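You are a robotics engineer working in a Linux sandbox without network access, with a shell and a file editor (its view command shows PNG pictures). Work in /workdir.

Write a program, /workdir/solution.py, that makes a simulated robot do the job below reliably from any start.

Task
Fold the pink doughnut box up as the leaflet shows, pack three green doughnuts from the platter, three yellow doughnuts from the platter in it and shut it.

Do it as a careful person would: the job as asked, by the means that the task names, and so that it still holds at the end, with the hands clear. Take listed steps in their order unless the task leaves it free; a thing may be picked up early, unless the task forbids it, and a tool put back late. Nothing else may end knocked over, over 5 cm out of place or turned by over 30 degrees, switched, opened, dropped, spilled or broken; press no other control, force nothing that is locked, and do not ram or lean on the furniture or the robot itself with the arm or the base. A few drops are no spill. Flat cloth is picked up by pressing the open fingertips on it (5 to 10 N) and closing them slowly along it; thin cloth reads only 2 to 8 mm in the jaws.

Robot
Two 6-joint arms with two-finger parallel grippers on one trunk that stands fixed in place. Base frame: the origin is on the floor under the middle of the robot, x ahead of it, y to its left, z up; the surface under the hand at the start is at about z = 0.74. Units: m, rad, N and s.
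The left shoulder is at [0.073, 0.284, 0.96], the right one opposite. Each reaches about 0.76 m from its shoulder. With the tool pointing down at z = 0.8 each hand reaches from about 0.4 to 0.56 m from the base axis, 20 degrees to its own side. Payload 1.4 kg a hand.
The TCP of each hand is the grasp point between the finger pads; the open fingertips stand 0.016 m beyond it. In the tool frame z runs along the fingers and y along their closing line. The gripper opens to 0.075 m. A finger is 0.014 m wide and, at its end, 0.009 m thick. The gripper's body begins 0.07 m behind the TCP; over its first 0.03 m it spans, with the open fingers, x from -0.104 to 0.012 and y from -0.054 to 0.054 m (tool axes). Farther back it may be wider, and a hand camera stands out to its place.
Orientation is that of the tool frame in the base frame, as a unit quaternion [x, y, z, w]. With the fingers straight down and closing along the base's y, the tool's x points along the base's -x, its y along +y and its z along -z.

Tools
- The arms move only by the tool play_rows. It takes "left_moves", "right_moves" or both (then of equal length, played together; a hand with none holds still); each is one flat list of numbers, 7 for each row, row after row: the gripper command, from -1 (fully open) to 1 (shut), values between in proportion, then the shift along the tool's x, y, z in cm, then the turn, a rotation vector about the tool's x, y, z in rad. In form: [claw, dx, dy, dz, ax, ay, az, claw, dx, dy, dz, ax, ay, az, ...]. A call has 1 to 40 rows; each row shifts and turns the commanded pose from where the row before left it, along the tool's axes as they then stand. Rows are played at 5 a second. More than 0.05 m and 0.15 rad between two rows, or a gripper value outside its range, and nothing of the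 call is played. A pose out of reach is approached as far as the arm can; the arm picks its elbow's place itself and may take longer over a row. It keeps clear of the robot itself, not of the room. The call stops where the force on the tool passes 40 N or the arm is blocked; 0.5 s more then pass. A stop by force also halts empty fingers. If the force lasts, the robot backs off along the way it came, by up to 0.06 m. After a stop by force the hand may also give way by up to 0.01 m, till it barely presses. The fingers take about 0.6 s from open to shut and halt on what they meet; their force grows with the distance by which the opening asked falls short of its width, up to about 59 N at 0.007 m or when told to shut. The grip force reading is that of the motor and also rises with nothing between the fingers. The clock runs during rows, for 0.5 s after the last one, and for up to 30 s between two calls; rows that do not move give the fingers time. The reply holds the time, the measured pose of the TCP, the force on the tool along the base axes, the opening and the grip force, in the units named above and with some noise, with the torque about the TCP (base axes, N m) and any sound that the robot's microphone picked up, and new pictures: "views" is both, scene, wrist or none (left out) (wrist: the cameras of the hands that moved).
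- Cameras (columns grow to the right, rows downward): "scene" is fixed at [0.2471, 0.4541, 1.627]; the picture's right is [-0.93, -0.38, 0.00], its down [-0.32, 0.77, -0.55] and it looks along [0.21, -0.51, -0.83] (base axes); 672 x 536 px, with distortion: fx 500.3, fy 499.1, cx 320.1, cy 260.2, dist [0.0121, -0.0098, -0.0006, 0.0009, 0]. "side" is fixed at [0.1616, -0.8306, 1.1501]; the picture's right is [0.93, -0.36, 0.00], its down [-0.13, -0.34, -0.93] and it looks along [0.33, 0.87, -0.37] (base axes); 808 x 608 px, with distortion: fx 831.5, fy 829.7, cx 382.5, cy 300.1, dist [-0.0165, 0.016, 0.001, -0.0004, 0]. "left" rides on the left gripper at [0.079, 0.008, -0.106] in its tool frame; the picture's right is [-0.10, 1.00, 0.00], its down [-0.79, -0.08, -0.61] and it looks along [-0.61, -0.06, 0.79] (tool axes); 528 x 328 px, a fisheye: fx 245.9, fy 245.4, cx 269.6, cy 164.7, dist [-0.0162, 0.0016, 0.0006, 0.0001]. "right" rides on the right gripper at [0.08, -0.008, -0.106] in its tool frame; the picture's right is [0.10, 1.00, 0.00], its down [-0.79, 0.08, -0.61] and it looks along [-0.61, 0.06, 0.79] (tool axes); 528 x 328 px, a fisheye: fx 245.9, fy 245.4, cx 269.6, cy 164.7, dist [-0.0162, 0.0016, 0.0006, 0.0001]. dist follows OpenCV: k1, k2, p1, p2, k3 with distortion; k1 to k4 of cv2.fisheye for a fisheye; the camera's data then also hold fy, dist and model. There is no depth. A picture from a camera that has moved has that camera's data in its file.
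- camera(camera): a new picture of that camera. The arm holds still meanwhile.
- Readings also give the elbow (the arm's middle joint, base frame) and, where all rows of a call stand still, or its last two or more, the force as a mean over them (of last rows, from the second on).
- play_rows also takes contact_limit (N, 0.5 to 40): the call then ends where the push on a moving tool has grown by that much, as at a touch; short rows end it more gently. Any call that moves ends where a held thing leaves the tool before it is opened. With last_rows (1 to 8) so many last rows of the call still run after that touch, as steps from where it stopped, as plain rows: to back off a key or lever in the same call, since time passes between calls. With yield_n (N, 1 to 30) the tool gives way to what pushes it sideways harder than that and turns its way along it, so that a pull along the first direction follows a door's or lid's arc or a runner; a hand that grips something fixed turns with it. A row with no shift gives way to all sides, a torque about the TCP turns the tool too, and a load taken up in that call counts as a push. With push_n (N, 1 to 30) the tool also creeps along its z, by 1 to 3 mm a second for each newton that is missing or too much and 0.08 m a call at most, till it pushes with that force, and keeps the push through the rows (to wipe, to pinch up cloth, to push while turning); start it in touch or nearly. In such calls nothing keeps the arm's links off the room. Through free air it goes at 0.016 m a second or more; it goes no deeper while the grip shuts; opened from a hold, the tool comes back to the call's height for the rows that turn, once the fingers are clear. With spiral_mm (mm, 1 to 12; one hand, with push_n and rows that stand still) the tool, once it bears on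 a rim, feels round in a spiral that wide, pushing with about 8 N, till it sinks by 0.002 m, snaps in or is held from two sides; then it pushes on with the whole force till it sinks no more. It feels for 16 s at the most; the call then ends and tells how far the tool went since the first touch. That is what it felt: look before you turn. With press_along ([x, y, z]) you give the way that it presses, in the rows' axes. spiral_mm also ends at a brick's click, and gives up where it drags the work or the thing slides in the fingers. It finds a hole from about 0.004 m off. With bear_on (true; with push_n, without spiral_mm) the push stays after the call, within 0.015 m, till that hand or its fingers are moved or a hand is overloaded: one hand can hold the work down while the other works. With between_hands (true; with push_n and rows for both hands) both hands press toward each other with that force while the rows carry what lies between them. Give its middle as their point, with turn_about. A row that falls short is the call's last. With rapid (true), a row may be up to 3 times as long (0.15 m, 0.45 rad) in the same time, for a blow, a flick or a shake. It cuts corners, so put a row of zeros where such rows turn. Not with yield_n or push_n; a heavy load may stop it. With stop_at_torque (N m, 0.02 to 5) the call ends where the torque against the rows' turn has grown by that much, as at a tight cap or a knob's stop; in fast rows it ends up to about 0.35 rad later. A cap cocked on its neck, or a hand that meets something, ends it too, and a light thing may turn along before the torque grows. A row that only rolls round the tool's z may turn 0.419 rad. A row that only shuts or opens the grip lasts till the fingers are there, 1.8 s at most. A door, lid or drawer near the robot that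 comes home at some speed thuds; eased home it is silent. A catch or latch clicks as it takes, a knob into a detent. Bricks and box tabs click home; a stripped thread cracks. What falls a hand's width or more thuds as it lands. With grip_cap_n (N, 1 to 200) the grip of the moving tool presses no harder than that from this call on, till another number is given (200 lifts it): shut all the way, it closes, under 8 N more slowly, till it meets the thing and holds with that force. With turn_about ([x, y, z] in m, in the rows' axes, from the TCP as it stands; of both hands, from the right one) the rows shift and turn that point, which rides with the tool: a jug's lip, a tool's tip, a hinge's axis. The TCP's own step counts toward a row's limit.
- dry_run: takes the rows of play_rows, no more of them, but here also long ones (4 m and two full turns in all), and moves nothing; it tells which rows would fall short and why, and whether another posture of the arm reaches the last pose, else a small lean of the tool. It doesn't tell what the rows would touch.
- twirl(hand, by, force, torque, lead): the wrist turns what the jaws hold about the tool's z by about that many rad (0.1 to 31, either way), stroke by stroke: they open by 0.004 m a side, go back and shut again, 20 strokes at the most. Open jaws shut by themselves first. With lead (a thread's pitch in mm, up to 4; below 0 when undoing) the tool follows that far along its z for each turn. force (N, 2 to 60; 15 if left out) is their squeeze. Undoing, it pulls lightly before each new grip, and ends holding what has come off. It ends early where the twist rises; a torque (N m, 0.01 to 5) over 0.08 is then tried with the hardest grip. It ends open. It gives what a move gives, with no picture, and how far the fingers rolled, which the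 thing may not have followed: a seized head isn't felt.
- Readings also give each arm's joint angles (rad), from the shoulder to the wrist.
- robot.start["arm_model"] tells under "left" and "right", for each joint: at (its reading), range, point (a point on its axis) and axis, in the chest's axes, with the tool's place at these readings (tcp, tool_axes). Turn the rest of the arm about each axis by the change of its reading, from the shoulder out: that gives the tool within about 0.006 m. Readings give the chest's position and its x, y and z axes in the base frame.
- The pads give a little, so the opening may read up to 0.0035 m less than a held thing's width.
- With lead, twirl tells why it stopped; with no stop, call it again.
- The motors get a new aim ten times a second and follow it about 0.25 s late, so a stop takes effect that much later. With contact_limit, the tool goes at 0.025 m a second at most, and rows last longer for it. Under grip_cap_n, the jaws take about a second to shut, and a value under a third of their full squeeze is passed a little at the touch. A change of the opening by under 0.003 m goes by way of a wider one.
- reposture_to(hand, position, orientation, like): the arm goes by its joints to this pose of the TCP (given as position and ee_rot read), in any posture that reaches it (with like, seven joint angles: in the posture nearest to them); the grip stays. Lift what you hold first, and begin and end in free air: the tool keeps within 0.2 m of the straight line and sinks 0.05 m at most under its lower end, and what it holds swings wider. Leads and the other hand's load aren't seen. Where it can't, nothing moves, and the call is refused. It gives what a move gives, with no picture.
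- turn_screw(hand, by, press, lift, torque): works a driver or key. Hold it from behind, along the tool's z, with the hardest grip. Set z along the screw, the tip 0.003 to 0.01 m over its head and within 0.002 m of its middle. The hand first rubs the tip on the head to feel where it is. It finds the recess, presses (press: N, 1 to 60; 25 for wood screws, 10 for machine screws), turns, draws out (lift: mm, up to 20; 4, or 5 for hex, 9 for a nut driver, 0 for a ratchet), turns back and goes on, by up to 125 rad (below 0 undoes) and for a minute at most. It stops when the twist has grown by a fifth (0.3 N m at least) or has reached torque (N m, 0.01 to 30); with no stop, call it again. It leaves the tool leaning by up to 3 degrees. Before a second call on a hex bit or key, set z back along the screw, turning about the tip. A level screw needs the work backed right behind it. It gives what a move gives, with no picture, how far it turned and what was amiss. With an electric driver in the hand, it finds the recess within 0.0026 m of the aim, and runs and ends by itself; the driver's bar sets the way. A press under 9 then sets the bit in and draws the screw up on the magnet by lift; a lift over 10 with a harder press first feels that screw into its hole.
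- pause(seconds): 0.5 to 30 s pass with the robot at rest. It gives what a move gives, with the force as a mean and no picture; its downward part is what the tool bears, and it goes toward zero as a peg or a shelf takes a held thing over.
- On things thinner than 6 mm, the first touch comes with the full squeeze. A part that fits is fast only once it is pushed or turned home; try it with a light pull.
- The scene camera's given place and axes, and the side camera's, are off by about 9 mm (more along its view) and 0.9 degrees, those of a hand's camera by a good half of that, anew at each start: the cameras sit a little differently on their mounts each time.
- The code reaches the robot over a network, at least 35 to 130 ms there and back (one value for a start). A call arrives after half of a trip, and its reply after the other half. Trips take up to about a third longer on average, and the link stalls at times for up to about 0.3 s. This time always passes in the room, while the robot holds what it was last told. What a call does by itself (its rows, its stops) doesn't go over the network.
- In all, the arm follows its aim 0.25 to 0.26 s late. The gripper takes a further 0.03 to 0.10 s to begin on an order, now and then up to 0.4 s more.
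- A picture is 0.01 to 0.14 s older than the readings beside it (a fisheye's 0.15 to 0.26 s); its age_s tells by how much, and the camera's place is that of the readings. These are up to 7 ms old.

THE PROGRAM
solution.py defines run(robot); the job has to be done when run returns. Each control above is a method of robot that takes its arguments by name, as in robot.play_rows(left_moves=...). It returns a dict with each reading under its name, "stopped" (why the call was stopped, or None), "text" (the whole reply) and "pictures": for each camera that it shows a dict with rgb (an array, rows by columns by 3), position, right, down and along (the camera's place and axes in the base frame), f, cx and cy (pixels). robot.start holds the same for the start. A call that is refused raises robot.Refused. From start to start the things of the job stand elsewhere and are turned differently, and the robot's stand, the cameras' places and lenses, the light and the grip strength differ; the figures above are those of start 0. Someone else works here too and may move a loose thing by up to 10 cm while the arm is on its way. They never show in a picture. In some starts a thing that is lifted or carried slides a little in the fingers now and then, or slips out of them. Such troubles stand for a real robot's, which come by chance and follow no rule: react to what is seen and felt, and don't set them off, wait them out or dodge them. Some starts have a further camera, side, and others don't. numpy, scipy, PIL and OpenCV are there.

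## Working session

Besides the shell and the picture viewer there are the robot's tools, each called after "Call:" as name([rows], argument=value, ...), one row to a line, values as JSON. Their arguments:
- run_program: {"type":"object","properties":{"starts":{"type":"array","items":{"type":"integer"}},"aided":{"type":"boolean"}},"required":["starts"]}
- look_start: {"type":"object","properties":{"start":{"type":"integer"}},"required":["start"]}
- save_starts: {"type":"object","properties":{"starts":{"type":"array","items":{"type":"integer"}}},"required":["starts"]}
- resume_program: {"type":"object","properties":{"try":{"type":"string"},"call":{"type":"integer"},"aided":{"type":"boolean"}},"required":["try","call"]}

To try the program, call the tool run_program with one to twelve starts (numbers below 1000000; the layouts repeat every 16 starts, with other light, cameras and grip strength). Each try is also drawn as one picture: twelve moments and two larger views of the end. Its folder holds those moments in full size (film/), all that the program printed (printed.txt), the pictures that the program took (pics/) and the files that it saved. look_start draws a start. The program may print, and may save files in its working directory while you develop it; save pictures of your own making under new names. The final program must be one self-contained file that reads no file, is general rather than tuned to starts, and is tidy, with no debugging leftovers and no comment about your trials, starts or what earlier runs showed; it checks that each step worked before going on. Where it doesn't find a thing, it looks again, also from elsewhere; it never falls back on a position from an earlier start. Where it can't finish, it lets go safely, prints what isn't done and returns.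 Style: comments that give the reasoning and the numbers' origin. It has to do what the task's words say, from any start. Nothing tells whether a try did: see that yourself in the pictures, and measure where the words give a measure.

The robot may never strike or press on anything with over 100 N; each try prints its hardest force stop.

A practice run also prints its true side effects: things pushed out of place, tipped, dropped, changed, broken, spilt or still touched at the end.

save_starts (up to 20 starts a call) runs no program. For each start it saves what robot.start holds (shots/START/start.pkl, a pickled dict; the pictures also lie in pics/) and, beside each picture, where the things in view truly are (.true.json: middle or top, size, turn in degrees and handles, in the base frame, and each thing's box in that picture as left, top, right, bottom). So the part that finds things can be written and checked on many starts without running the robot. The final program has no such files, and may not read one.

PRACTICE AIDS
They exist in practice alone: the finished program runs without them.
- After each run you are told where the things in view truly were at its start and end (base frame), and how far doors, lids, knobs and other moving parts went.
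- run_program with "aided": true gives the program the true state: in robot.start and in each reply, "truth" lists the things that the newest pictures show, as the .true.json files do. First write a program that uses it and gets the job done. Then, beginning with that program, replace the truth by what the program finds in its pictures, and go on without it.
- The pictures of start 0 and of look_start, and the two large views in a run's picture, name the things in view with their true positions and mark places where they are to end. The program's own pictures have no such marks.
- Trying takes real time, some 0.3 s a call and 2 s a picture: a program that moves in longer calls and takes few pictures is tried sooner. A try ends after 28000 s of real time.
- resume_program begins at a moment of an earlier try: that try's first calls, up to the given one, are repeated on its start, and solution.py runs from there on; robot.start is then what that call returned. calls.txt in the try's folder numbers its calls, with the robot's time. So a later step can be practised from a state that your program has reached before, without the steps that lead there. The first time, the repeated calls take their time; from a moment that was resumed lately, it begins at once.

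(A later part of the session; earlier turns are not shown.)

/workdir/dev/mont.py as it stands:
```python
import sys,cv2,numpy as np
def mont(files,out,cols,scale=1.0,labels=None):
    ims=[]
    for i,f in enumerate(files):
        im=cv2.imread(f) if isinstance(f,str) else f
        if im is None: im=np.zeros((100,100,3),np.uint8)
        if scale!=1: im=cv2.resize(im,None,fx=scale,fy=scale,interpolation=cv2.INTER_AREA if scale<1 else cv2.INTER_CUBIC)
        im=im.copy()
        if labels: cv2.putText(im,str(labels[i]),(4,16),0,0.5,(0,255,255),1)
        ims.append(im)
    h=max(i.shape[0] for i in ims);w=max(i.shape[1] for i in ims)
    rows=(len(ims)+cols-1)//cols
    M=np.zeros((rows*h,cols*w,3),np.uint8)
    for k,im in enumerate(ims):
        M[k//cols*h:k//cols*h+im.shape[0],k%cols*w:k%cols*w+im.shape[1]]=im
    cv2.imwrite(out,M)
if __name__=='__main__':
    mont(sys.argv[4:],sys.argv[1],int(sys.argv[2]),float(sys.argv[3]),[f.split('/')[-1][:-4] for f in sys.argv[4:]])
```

View /workdir/view/a.png

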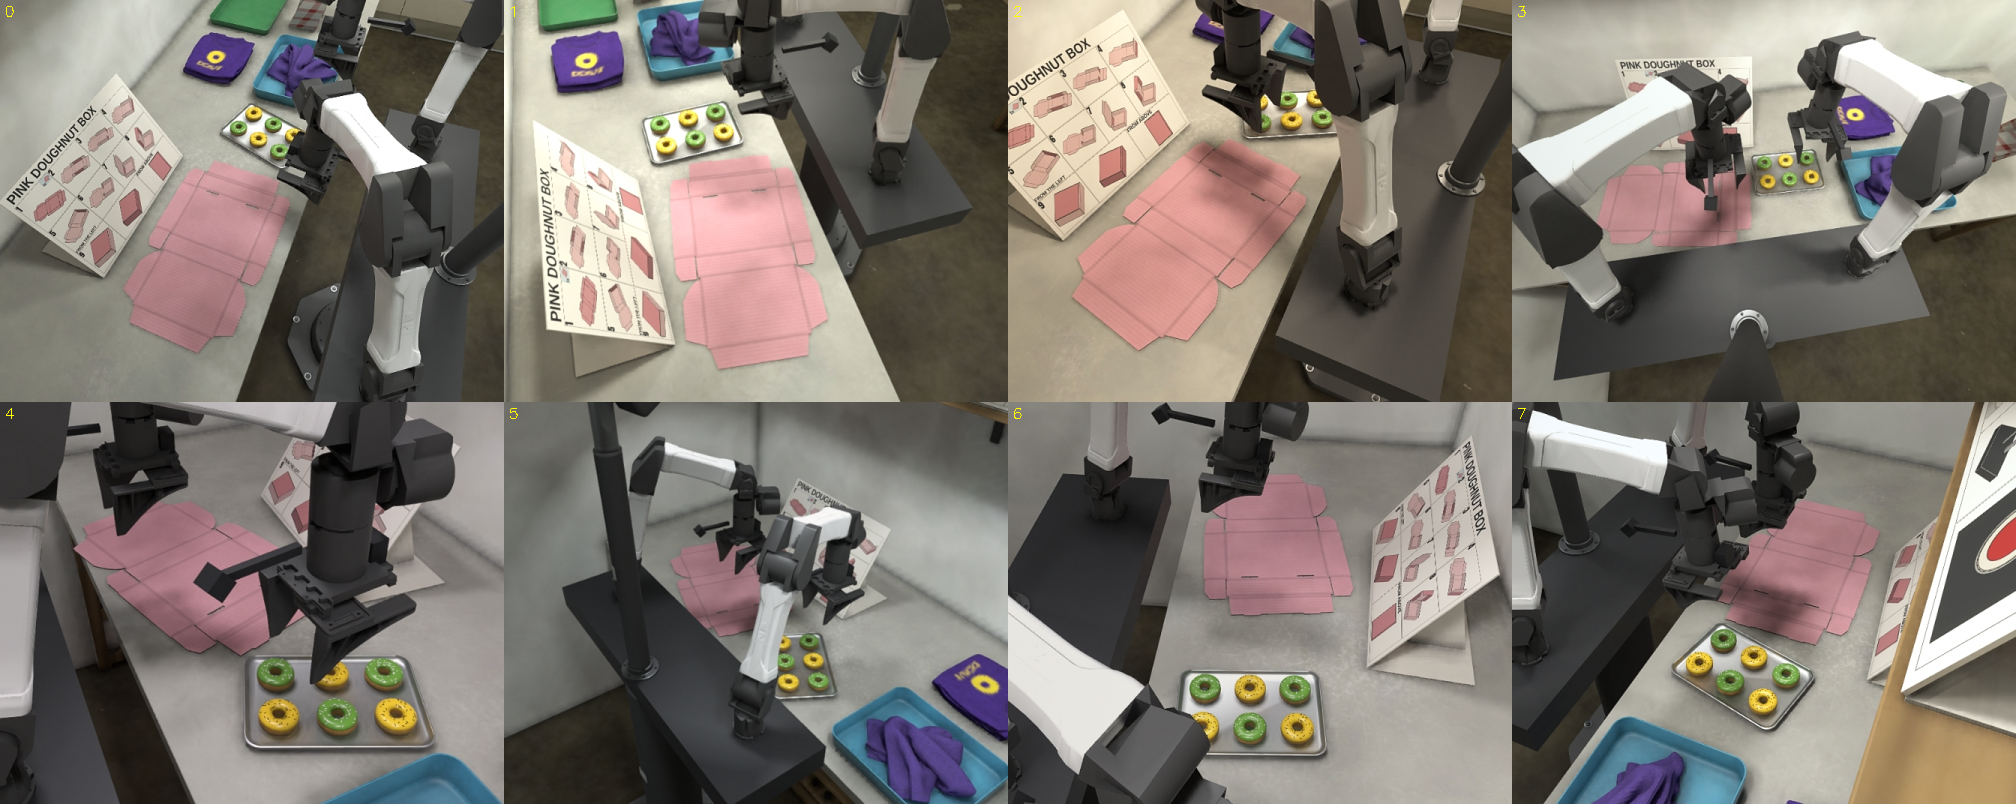

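View /workdir/view/b.png

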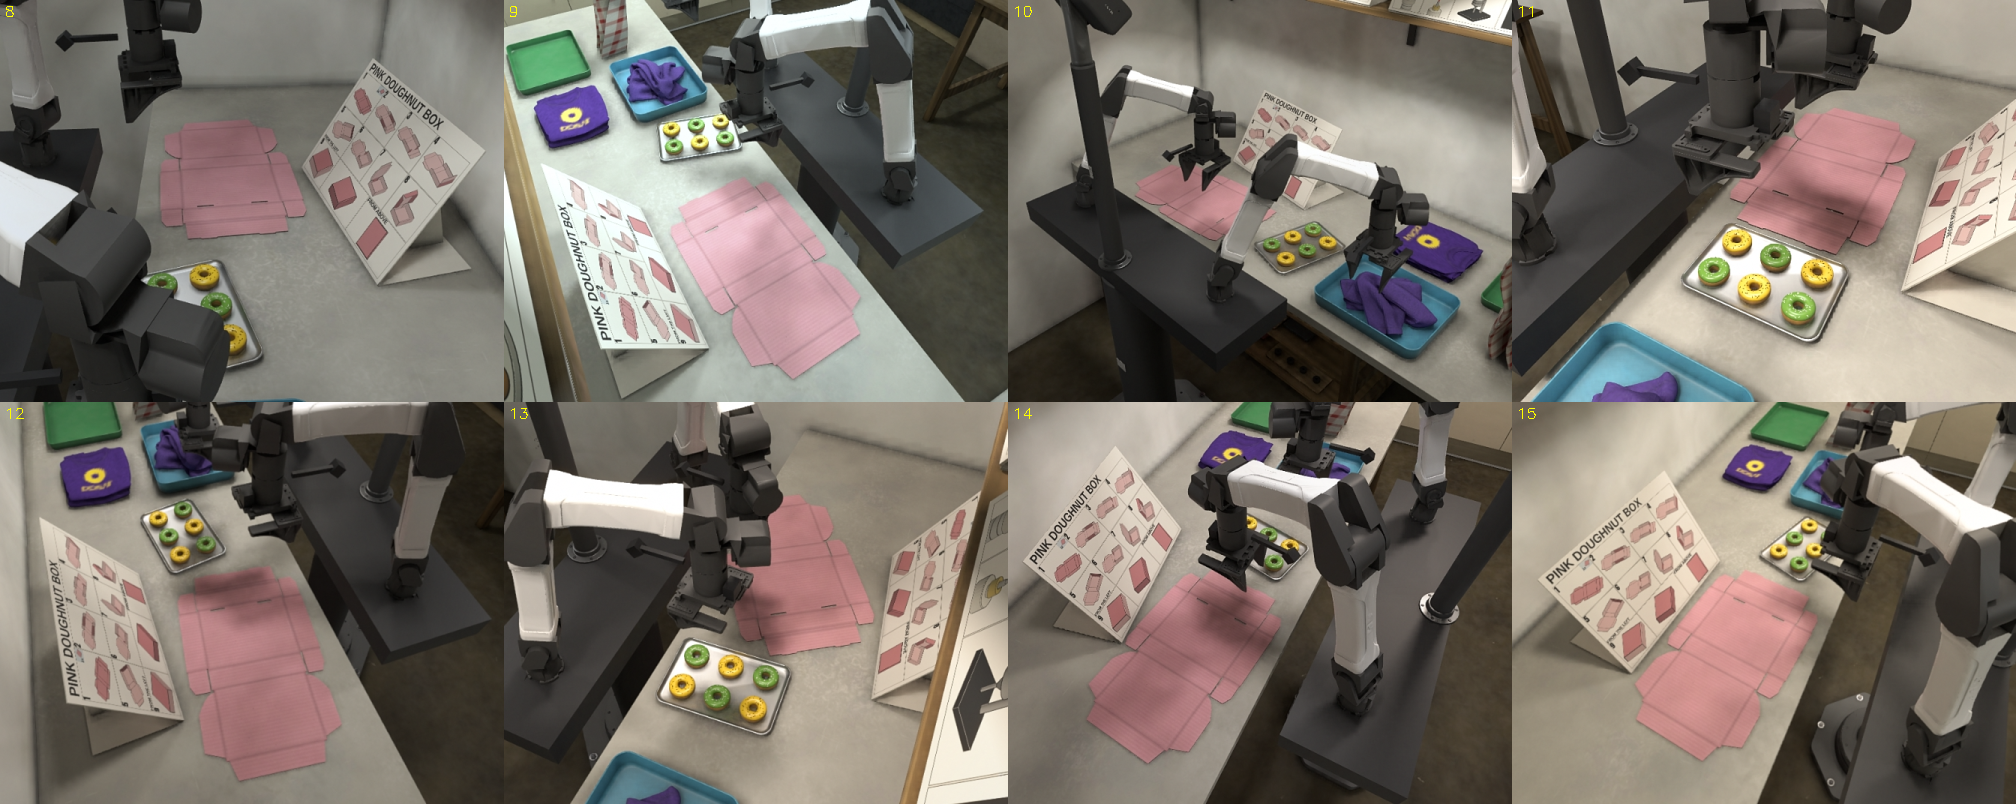

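View /workdir/view/c.png

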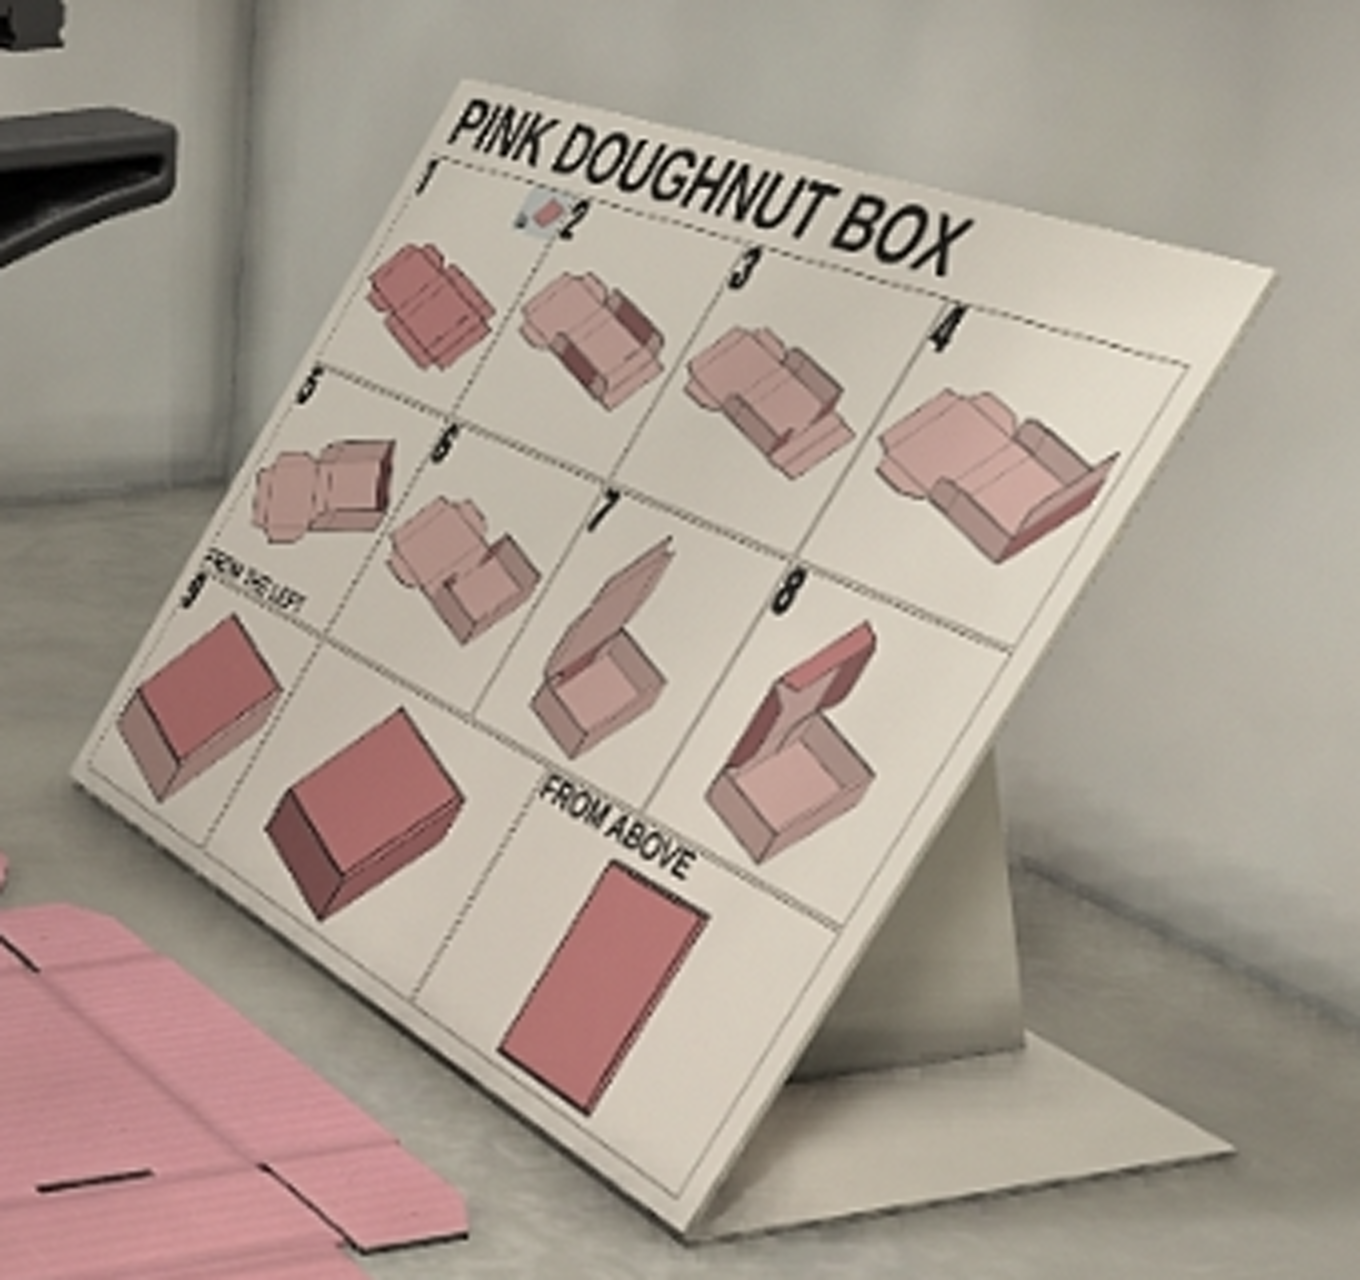

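```bash
cd /workdir; python3 -c "
import json,pickle,glob
import numpy as np
seen={}
for i in range(16):
  for f in sorted(glob.glob(f'shots/{i}/pics/*.true.json')):
    t=json.load(open(f))['things']
    b=[x for x in t if x['name']=='pink doughnut box']
    for x in t:
        if x['name'] not in seen and b:
            seen[x['name']]=1
            c=np.array(b[0]['centre']);y=np.radians(b[0]['yaw']);R=np.array([[np.cos(y),np.sin(y),0],[-np.sin(y),np.cos(y),0],[0,0,1]])
            print(i,x['name'],{k:(np.round(R@(np.array(v)-c),3).tolist() if k in('centre','pivot','top') else (np.round(R@(np.array(v[0])-c),3).tolist() if k=='handles' else v)) for k,v in x.items() if k not in('name','box')})
for i in range(16):
    d=pickle.load(open(f'shots/{i}/start.pkl','rb'))
    print(i,d['left_position'],d['right_position'],d['pictures'].keys())
"
cat > solution.py <<'E'
def run(robot):
    print([m for m in dir(robot) if not m.startswith('_')])
    print(robot.start.keys())
    print(robot.start.get('truth'))
    r=robot.pause(seconds=0.5)
    print(r['text'])
    r=robot.camera(camera='left')
    print(r.keys())
    print(r['text'])
    print(robot.dry_run(left_moves=[-1,-20,0,10,0,0,0])['text'])
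E
```

```text
0 pink doughnut box {'centre': [0.0, 0.0, 0.0], 'size': [0.218, 0.163, 0.003], 'yaw': -1.0, 'tilt': 0, 'foot_top_z': [0.74, 0.743]}
0 green doughnut {'centre': [-0.067, -0.279, 0.014], 'size': [0.056, 0.056, 0.023], 'yaw': 73.0, 'tilt': 0, 'foot_top_z': [0.744, 0.767]}
0 pink doughnut box inside {'top': [-0.0, 0.001, 0.002], 'size': [0.191, 0.126], 'yaw': -1.0}
0 yellow doughnut {'centre': [0.062, -0.396, 0.014], 'size': [0.056, 0.056, 0.023], 'yaw': 68.0, 'tilt': 0, 'foot_top_z': [0.744, 0.767]}
0 pink doughnut box left front ear {'centre': [-0.133, -0.108, 0.0], 'handles': [-0.123, -0.131, 0.0], 'moves': 'turns', 'axis': [-1.0, 0.01, 0.0], 'pivot': [-0.134, -0.079, 0.0], 'now': -0.0, 'shut_open': [90.0, 0.0]}
0 pink doughnut box left side {'centre': [-0.134, -0.001, 0.0], 'moves': 'turns', 'axis': [0.01, 1.0, 0.0], 'pivot': [-0.109, -0.001, 0.0], 'now': 0.0, 'shut_open': [90.0, 0.0]}
0 pink doughnut box left back ear {'centre': [-0.135, 0.105, 0.0], 'handles': [-0.124, 0.126, 0.0], 'moves': 'turns', 'axis': [1.0, -0.01, 0.0], 'pivot': [-0.135, 0.077, 0.0], 'now': 0.0, 'shut_open': [90.0, 0.0]}
0 pink doughnut box front wall {'centre': [0.001, -0.107, 0.0], 'moves': 'turns', 'axis': [-1.0, 0.01, 0.0], 'pivot': [0.0, -0.082, 0.0], 'now': -0.0, 'shut_open': [90.0, 0.0]}
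0 pink doughnut box wall top {'centre': [0.0, -0.134, 0.0], 'moves': 'turns', 'axis': [-1.0, 0.01, 0.0], 'pivot': [0.0, -0.131, 0.0], 'now': -0.0, 'shut_open': [90.0, 0.0]}
0 pink doughnut box inner wall {'centre': [0.001, -0.162, 0.0], 'handles': [0.001, -0.178, 0.0], 'moves': 'turns', 'axis': [-1.0, 0.01, 0.0], 'pivot': [0.0, -0.138, 0.0], 'now': -0.0, 'shut_open': [90.0, 0.0]}
0 platter {'centre': [-0.002, -0.337, 0.005], 'size': [0.17, 0.25, 0.012], 'yaw': -107.0, 'tilt': 0, 'foot_top_z': [0.74, 0.752]}
0 pink doughnut box back wall {'centre': [-0.001, 0.106, 0.0], 'moves': 'turns', 'axis': [1.0, -0.01, 0.0], 'pivot': [-0.0, 0.081, 0.0], 'now': -0.0, 'shut_open': [90.0, 0.0]}
1 purple t-shirt {'centre': [0.078, -0.682, 0.029], 'corners': [[0.251, -0.457, 0.75], [0.382, -0.556, 0.774], [0.489, -0.388, 0.747], [0.362, -0.274, 0.752]], 'top_z': 0.825}
1 washing basket {'centre': [0.072, -0.674, 0.021], 'size': [0.32, 0.255, 0.045], 'yaw': -90.0, 'tilt': 0, 'foot_top_z': [0.74, 0.785]}
3 pink doughnut box right front ear {'centre': [0.135, -0.106, 0.0], 'handles': [0.13, -0.129, 0.0], 'moves': 'turns', 'axis': [-0.99, 0.13, 0.0], 'pivot': [0.135, -0.077, 0.0], 'now': -0.0, 'shut_open': [90.0, 0.0]}
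4 pink doughnut box left lid wing {'centre': [-0.123, 0.211, 0.0], 'handles': [-0.136, 0.222, 0.0], 'moves': 'turns', 'axis': [-0.29, 0.96, 0.0], 'pivot': [-0.104, 0.208, 0.0], 'now': 0.0, 'shut_open': [90.0, 0.0]}
5 pink doughnut box right side {'centre': [0.134, -0.0, 0.0], 'moves': 'turns', 'axis': [-0.28, -0.96, 0.0], 'pivot': [0.109, 0.0, 0.0], 'now': 0.0, 'shut_open': [90.0, 0.0]}
0 [0.2714, -0.019, 0.9546] [0.2926, -0.3421, 1.0288] dict_keys(['scene', 'right', 'left', 'side'])
1 [0.2818, 0.1764, 1.018] [0.3561, -0.4794, 0.9522] dict_keys(['scene', 'right', 'left', 'side'])
2 [0.3145, 0.1089, 0.9899] [0.3215, -0.2239, 0.9856] dict_keys(['scene', 'right', 'left', 'side'])
3 [0.2722, 0.0274, 0.9918] [0.3265, -0.222, 0.9748] dict_keys(['scene', 'right', 'left', 'side'])
4 [0.2731, 0.0233, 0.9539] [0.3679, -0.3266, 0.9529] dict_keys(['scene', 'right', 'left', 'side'])
5 [0.3066, 0.134, 0.954] [0.3598, -0.1608, 0.9544] dict_keys(['scene', 'right', 'left', 'side'])
6 [0.2956, 0.1548, 1.0131] [0.2803, -0.4362, 0.9529] dict_keys(['scene', 'right', 'left', 'side'])
7 [0.316, 0.1052, 0.9538] [0.3051, -0.1346, 0.9557] dict_keys(['scene', 'right', 'left', 'side'])
8 [0.272, 0.1928, 1.0273] [0.2903, -0.4225, 0.9516] dict_keys(['scene', 'right', 'left', 'side'])
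9 [0.2684, 0.0482, 0.9541] [0.2208, -0.5024, 0.9871] dict_keys(['scene', 'right', 'left', 'side'])
10 [0.2713, 0.0297, 0.9543] [0.264, -0.5839, 0.9533] dict_keys(['scene', 'right', 'left', 'side'])
11 [0.3137, 0.1124, 0.988] [0.2917, -0.1614, 0.9964] dict_keys(['scene', 'right', 'left', 'side'])
12 [0.2959, 0.1566, 0.9993] [0.347, -0.1825, 0.953] dict_keys(['scene', 'right', 'left', 'side'])
13 [0.2646, 0.0635, 0.9738] [0.3016, -0.1433, 0.99] dict_keys(['scene', 'right', 'left', 'side'])
14 [0.352, 0.1764, 0.9531] [0.3118, -0.1164, 0.9878] dict_keys(['scene', 'right', 'left', 'side'])
15 [0.2646, 0.0726, 1.0015] [0.3135, -0.2382, 0.9525] dict_keys(['scene', 'right', 'left', 'side'])
```

Call:
run_program(starts=[0], aided=true)

```text
start 0: the program ran to its end; ended at 1 s after 3 calls; force stops 0; side effects: none; picture: runs/002_start0/film.png
truly, at the start (base frame, m): pink doughnut box middle [0.498, 0.026, 0.741], turned -1.0 degrees; green doughnut middle [0.426, -0.252, 0.755], turned 73.0 degrees; pink doughnut box inside top [0.498, 0.027, 0.743], turned -1.0 degrees; green doughnut middle [0.478, -0.349, 0.755], turned -74.0 degrees; green doughnut middle [0.576, -0.296, 0.755], turned -3.0 degrees; yellow doughnut middle [0.553, -0.371, 0.755], turned 68.0 degrees; yellow doughnut middle [0.501, -0.274, 0.755], turned -145.0 degrees; yellow doughnut middle [0.404, -0.326, 0.755], turned 144.0 degrees; pink doughnut box left front ear middle [0.363, -0.08, 0.741], turned to -0.0 degrees (shut 90.0, open 0.0); pink doughnut box left side middle [0.364, 0.027, 0.741], turned to 0.0 degrees (shut 90.0, open 0.0); pink doughnut box left back ear middle [0.365, 0.133, 0.741], turned to 0.0 degrees (shut 90.0, open 0.0); pink doughnut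 box front wall middle [0.497, -0.081, 0.741], turned to -0.0 degrees (shut 90.0, open 0.0); pink doughnut box wall top middle [0.496, -0.108, 0.741], turned to -0.0 degrees (shut 90.0, open 0.0); pink doughnut box inner wall middle [0.496, -0.136, 0.741], turned to -0.0 degrees (shut 90.0, open 0.0); platter middle [0.49, -0.311, 0.746], turned -107.0 degrees; pink doughnut box back wall middle [0.499, 0.132, 0.741], turned to -0.0 degrees (shut 90.0, open 0.0)
truly, at the end (base frame, m): pink doughnut box middle [0.498, 0.026, 0.741], turned -1.0 degrees; green doughnut middle [0.426, -0.252, 0.755], turned 73.0 degrees; pink doughnut box inside top [0.498, 0.027, 0.743], turned -1.0 degrees; green doughnut middle [0.478, -0.349, 0.755], turned -74.0 degrees; green doughnut middle [0.576, -0.296, 0.755], turned -3.0 degrees; yellow doughnut middle [0.553, -0.371, 0.755], turned 68.0 degrees; yellow doughnut middle [0.501, -0.274, 0.755], turned -145.0 degrees; yellow doughnut middle [0.404, -0.326, 0.755], turned 144.0 degrees; pink doughnut box left front ear middle [0.363, -0.08, 0.741], turned to -0.0 degrees (shut 90.0, open 0.0); pink doughnut box left side middle [0.364, 0.027, 0.741], turned to 0.0 degrees (shut 90.0, open 0.0); pink doughnut box left back ear middle [0.365, 0.133, 0.741], turned to 0.0 degrees (shut 90.0, open 0.0); pink doughnut box front wall middle [0.497, -0.081, 0.741], turned to -0.0 degrees (shut 90.0, open 0.0); pink doughnut box wall top middle [0.496, -0.108, 0.741], turned to -0.0 degrees (shut 90.0, open 0.0); pink doughnut box inner wall middle [0.496, -0.136, 0.741], turned to -0.0 degrees (shut 90.0, open 0.0); platter middle [0.49, -0.311, 0.746], turned -107.0 degrees; pink doughnut box back wall middle [0.499, 0.132, 0.741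], turned to -0.0 degrees (shut 90.0, open 0.0)
truly, parts that move: pink doughnut box left front ear turns from 90 (shut) to 0 (open) degrees: -0 at the start, -0 to -0 on the way, -0 at the end; pink doughnut box left side turns from 90 (shut) to 0 (open) degrees: 0 at the start, 0 to 0 on the way, 0 at the end; pink doughnut box left back ear turns from 90 (shut) to 0 (open) degrees: 0 at the start, 0 to 0 on the way, 0 at the end; pink doughnut box front wall turns from 90 (shut) to 0 (open) degrees: -0 at the start, -0 to -0 on the way, -0 at the end; pink doughnut box wall top turns from 90 (shut) to 0 (open) degrees: -0 at the start, -0 to -0 on the way, -0 at the end; pink doughnut box inner wall turns from 90 (shut) to 0 (open) degrees: -0 at the start, -0 to -0 on the way, -0 at the end; pink doughnut box back wall turns from 90 (shut) to 0 (open) degrees: -0 at the start, -0 to -0 on the way, -0 at the end
, 'shut_open': [90.0, 0.0]}, {'name': 'pink doughnut box left side', 'centre': [0.364, 0.027, 0.741], 'moves': 'turns', 'axis': [0.01, 1.0, 0.0], 'pivot': [0.389, 0.027, 0.741], 'now': 0.0, 'shut_open': [90.0, 0.0]}, {'name': 'pink doughnut box left back ear', 'centre': [0.365, 0.133, 0.741], 'handles': [[0.376, 0.154, 0.741]], 'moves': 'turns', 'axis': [1.0, -0.01, 0.0], 'pivot': [0.364, 0.105, 0.741], 'now': 0.0, 'shut_open': [90.0, 0.0]}, {'name': 'pink doughnut box front wall', 'centre': [0.497, -0.081, 0.741], 'moves': 'turns', 'axis': [-1.0, 0.01, 0.0], 'pivot': [0.497, -0.056, 0.741], 'now': -0.0, 'shut_open': [90.0, 0.0]}, {'name': 'pink doughnut box wall top', 'centre': [0.496, -0.108, 0.741], 'moves': 'turns', 'axis': [-1.0, 0.01, 0.0], 'pivot': [0.496, -0.105, 0.741], 'now': -0.0, 'shut_open': [90.0, 0.0]}, {'name': 'pink doughnut box inner wall',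 'centre': [0.496, -0.136, 0.741], 'handles': [[0.496, -0.152, 0.741]], 'moves': 'turns', 'axis': [-1.0, 0.01, 0.0], 'pivot': [0.496, -0.112, 0.741], 'now': -0.0, 'shut_open': [90.0, 0.0]}, {'name': 'platter', 'centre': [0.49, -0.311, 0.746], 'size': [0.17, 0.25, 0.012], 'yaw': -107.0, 'tilt': 0, 'foot_top_z': [0.74, 0.752]}, {'name': 'pink doughnut box back wall', 'centre': [0.499, 0.132, 0.741], 'moves': 'turns', 'axis': [1.0, -0.01, 0.0], 'pivot': [0.499, 0.107, 0.741], 'now': -0.0, 'shut_open': [90.0, 0.0]}]
clock: 1.1
left_position: [0.2714, -0.019, 0.9546]
left_ee_rot: [0.002, 1.0, -0.004, -0.001]
left_contact_force: [-0.7, 0.5, -0.5]
left_mean force: [0.24, 0.07, 0.16]
left_ft_torque: [-0.02, 0.0, -0.04]
left_grip_width: 0.075
left_grasp_force: 0.0
left_joint angles: [0.894, 0.538, 0.0, 1.241, 1.358, 1.566, 0.89]
left_elbow: [0.1571, 0.1793, 1.1861]
right_position: [0.2926, -0.3419, 1.0288]
right_ee_rot: [-0.005, 1.0, 0.002, 0.0]
right_contact_force: [0.9, 0.3, 0.5]
right_mean force: [-0.06, -0.23, -0.1]
right_ft_torque: [0.03, 0.01, 0.0]
right_grip_width: 0.0751
right_grasp_force: 0.0
right_joint angles: [-0.152, 0.044, 0.0, 1.587, 1.511, 1.567, -0.161]
right_elbow: [0.0911, -0.3039, 1.2232]
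chest position: [0.0001, -0.0, 0.9601]
chest axes: [[1.0, 0.0, 0.0], [0.0, 1.0, 0.0], [0.0, 0.0, 1.0]]
dict_keys(['stopped', 'text', 'taken', 'truth', 'pictures'])
taken
left hand would fall short: row 1 (row 1: joint 4 at its end (1 is at the shoulder); short by 0.066 m and 0.0 rad; no clear posture reaches the last pose from here; it does with the tool turned by [0.0, -0.262, 0.0] rad about the base axes)
```

```bash
cd /workdir; ls -R runs | head -50; cat runs/002_start0/calls.txt; head -c 900 runs/002_start0/printed.txt
```

```text
runs:
002_start0

runs/002_start0:
calls.txt
film
film.png
pics
printed.txt
solution.py

runs/002_start0/film:
00_0s.png
01_0s.png
02_0s.png
03_0s.png
04_0s.png
05_0s.png
06_1s.png
07_1s.png
08_1s.png
09_1s.png
10_1s.png
11_1s.png

runs/002_start0/pics:
000_left.json
000_left.png
000_right.json
000_right.png
000_scene.json
000_scene.png
000_side.json
000_side.png
002_left.json
002_left.png
1 1.1 s pause
2 1.2 s camera
3 1.2 s dry_run
['Refused', 'start']
dict_keys(['stopped', 'text', 'clock', 'left_position', 'left_ee_rot', 'left_contact_force', 'left_ft_torque', 'left_grip_width', 'left_grasp_force', 'left_joint angles', 'left_elbow', 'right_position', 'right_ee_rot', 'right_contact_force', 'right_ft_torque', 'right_grip_width', 'right_grasp_force', 'right_joint angles', 'right_elbow', 'chest position', 'chest axes', 'truth', 'pictures', 'arm_model'])
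[{'name': 'pink doughnut box', 'centre': [0.498, 0.026, 0.741], 'size': [0.218, 0.163, 0.003], 'yaw': -1.0, 'tilt': 0, 'foot_top_z': [0.74, 0.743]}, {'name': 'green doughnut', 'centre': [0.426, -0.252, 0.755], 'size': [0.056, 0.056, 0.023], 'yaw': 73.0, 'tilt': 0, 'foot_top_z': [0.744, 0.767]}, {'name': 'pink doughnut box inside', 'top': [0.498, 0.027, 0.743], 'size': [0.191, 0.126], 'yaw': -1.0}, {'name': 'green doughnut', 'centre': [0.478, -0.349, 0.755], 'size': [0.
```

View /workdir/runs/002_start0/film.png

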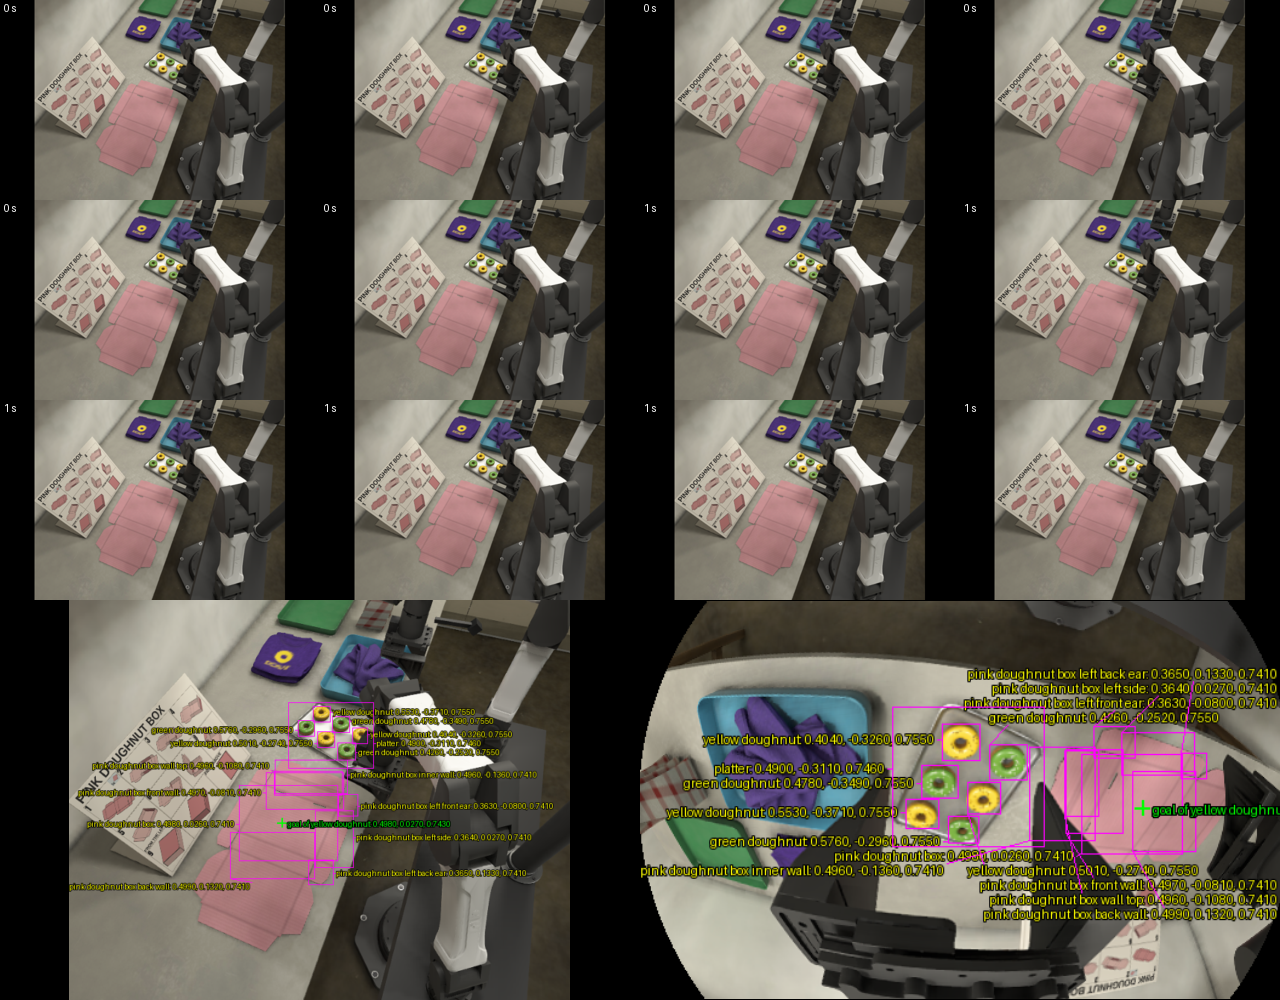

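```bash
cd /workdir; cat > dev/cam.py <<'E'
import numpy as np, cv2, json, pickle
def load(png):
    c=json.load(open(png[:-4]+'.json'))
    for k in('position','right','down','along','dist'): c[k]=np.array(c[k],float)
    c['rgb']=cv2.imread(png)[:,:,::-1].copy()
    return c
def project(c,P):
    P=np.asarray(P,float)-c['position']
    x=P@c['right'];y=P@c['down'];z=P@c['along']
    d=c['dist']
    if c['model']=='fisheye':
        r=np.hypot(x,y)+1e-12;t=np.arctan2(r,z);t2=t*t
        td=t*(1+t2*(d[0]+t2*(d[1]+t2*(d[2]+t2*d[3]))))
        u=td*x/r;v=td*y/r
    else:
        z=np.maximum(z,1e-3)
        a=x/z;b=y/z;r2=np.minimum(a*a+b*b,1.5)
        k=1+r2*(d[0]+r2*(d[1]+r2*d[4]))
        u=a*k+2*d[2]*a*b+d[3]*(r2+2*a*a);v=b*k+d[2]*(r2+2*b*b)+2*d[3]*a*b
    return np.stack([c['f']*u+c['cx'],c['fy']*v+c['cy']],-1)
def topview(c,centre,yaw,xr,yr,res,z=0.743):
    """rows: -x box (far at the top), cols: -y box (left at left) as the robot sees it"""
    xs=np.arange(xr[1],xr[0],-res);ys=np.arange(yr[1],yr[0],-res)
    X,Y=np.meshgrid(xs,ys,indexing='ij')
    co,s=np.cos(yaw),np.sin(yaw)
    P=np.stack([centre[0]+co*X-s*Y,centre[1]+s*X+co*Y,np.full_like(X,z)],-1)
    uv=project(c,P).astype(np.float32)
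    return cv2.remap(c['rgb'],uv[...,0],uv[...,1],cv2.INTER_CUBIC)
E
cd dev; python3 -c "
from cam import *
from mont import mont
ims=[]
for i in range(16):
    c=load(f'../shots/{i}/pics/000_scene.png')
    im=topview(c,(0,0),0,(0.0,0.95),(-0.7,0.85),0.003,0.74)[:,:,::-1].copy()
    for x in np.arange(0,1,0.1): cv2.line(im,(0,int((0.95-x)/0.003)),(10,int((0.95-x)/0.003)),(0,255,255))
    for y in (0.3,-0.3,0): cv2.circle(im,(int((0.85-y)/0.003),int((0.95-0.06)/0.003)),4,(0,0,255),-1)
    ims.append(im)
mont(ims,'../view/a.png',4,1,list(range(16)))
mont([f'../shots/{i}/pics/000_side.png' for i in range(16)],'../view/b.png',4,0.6,list(range(16)))
"
```

```text
(no output)
```

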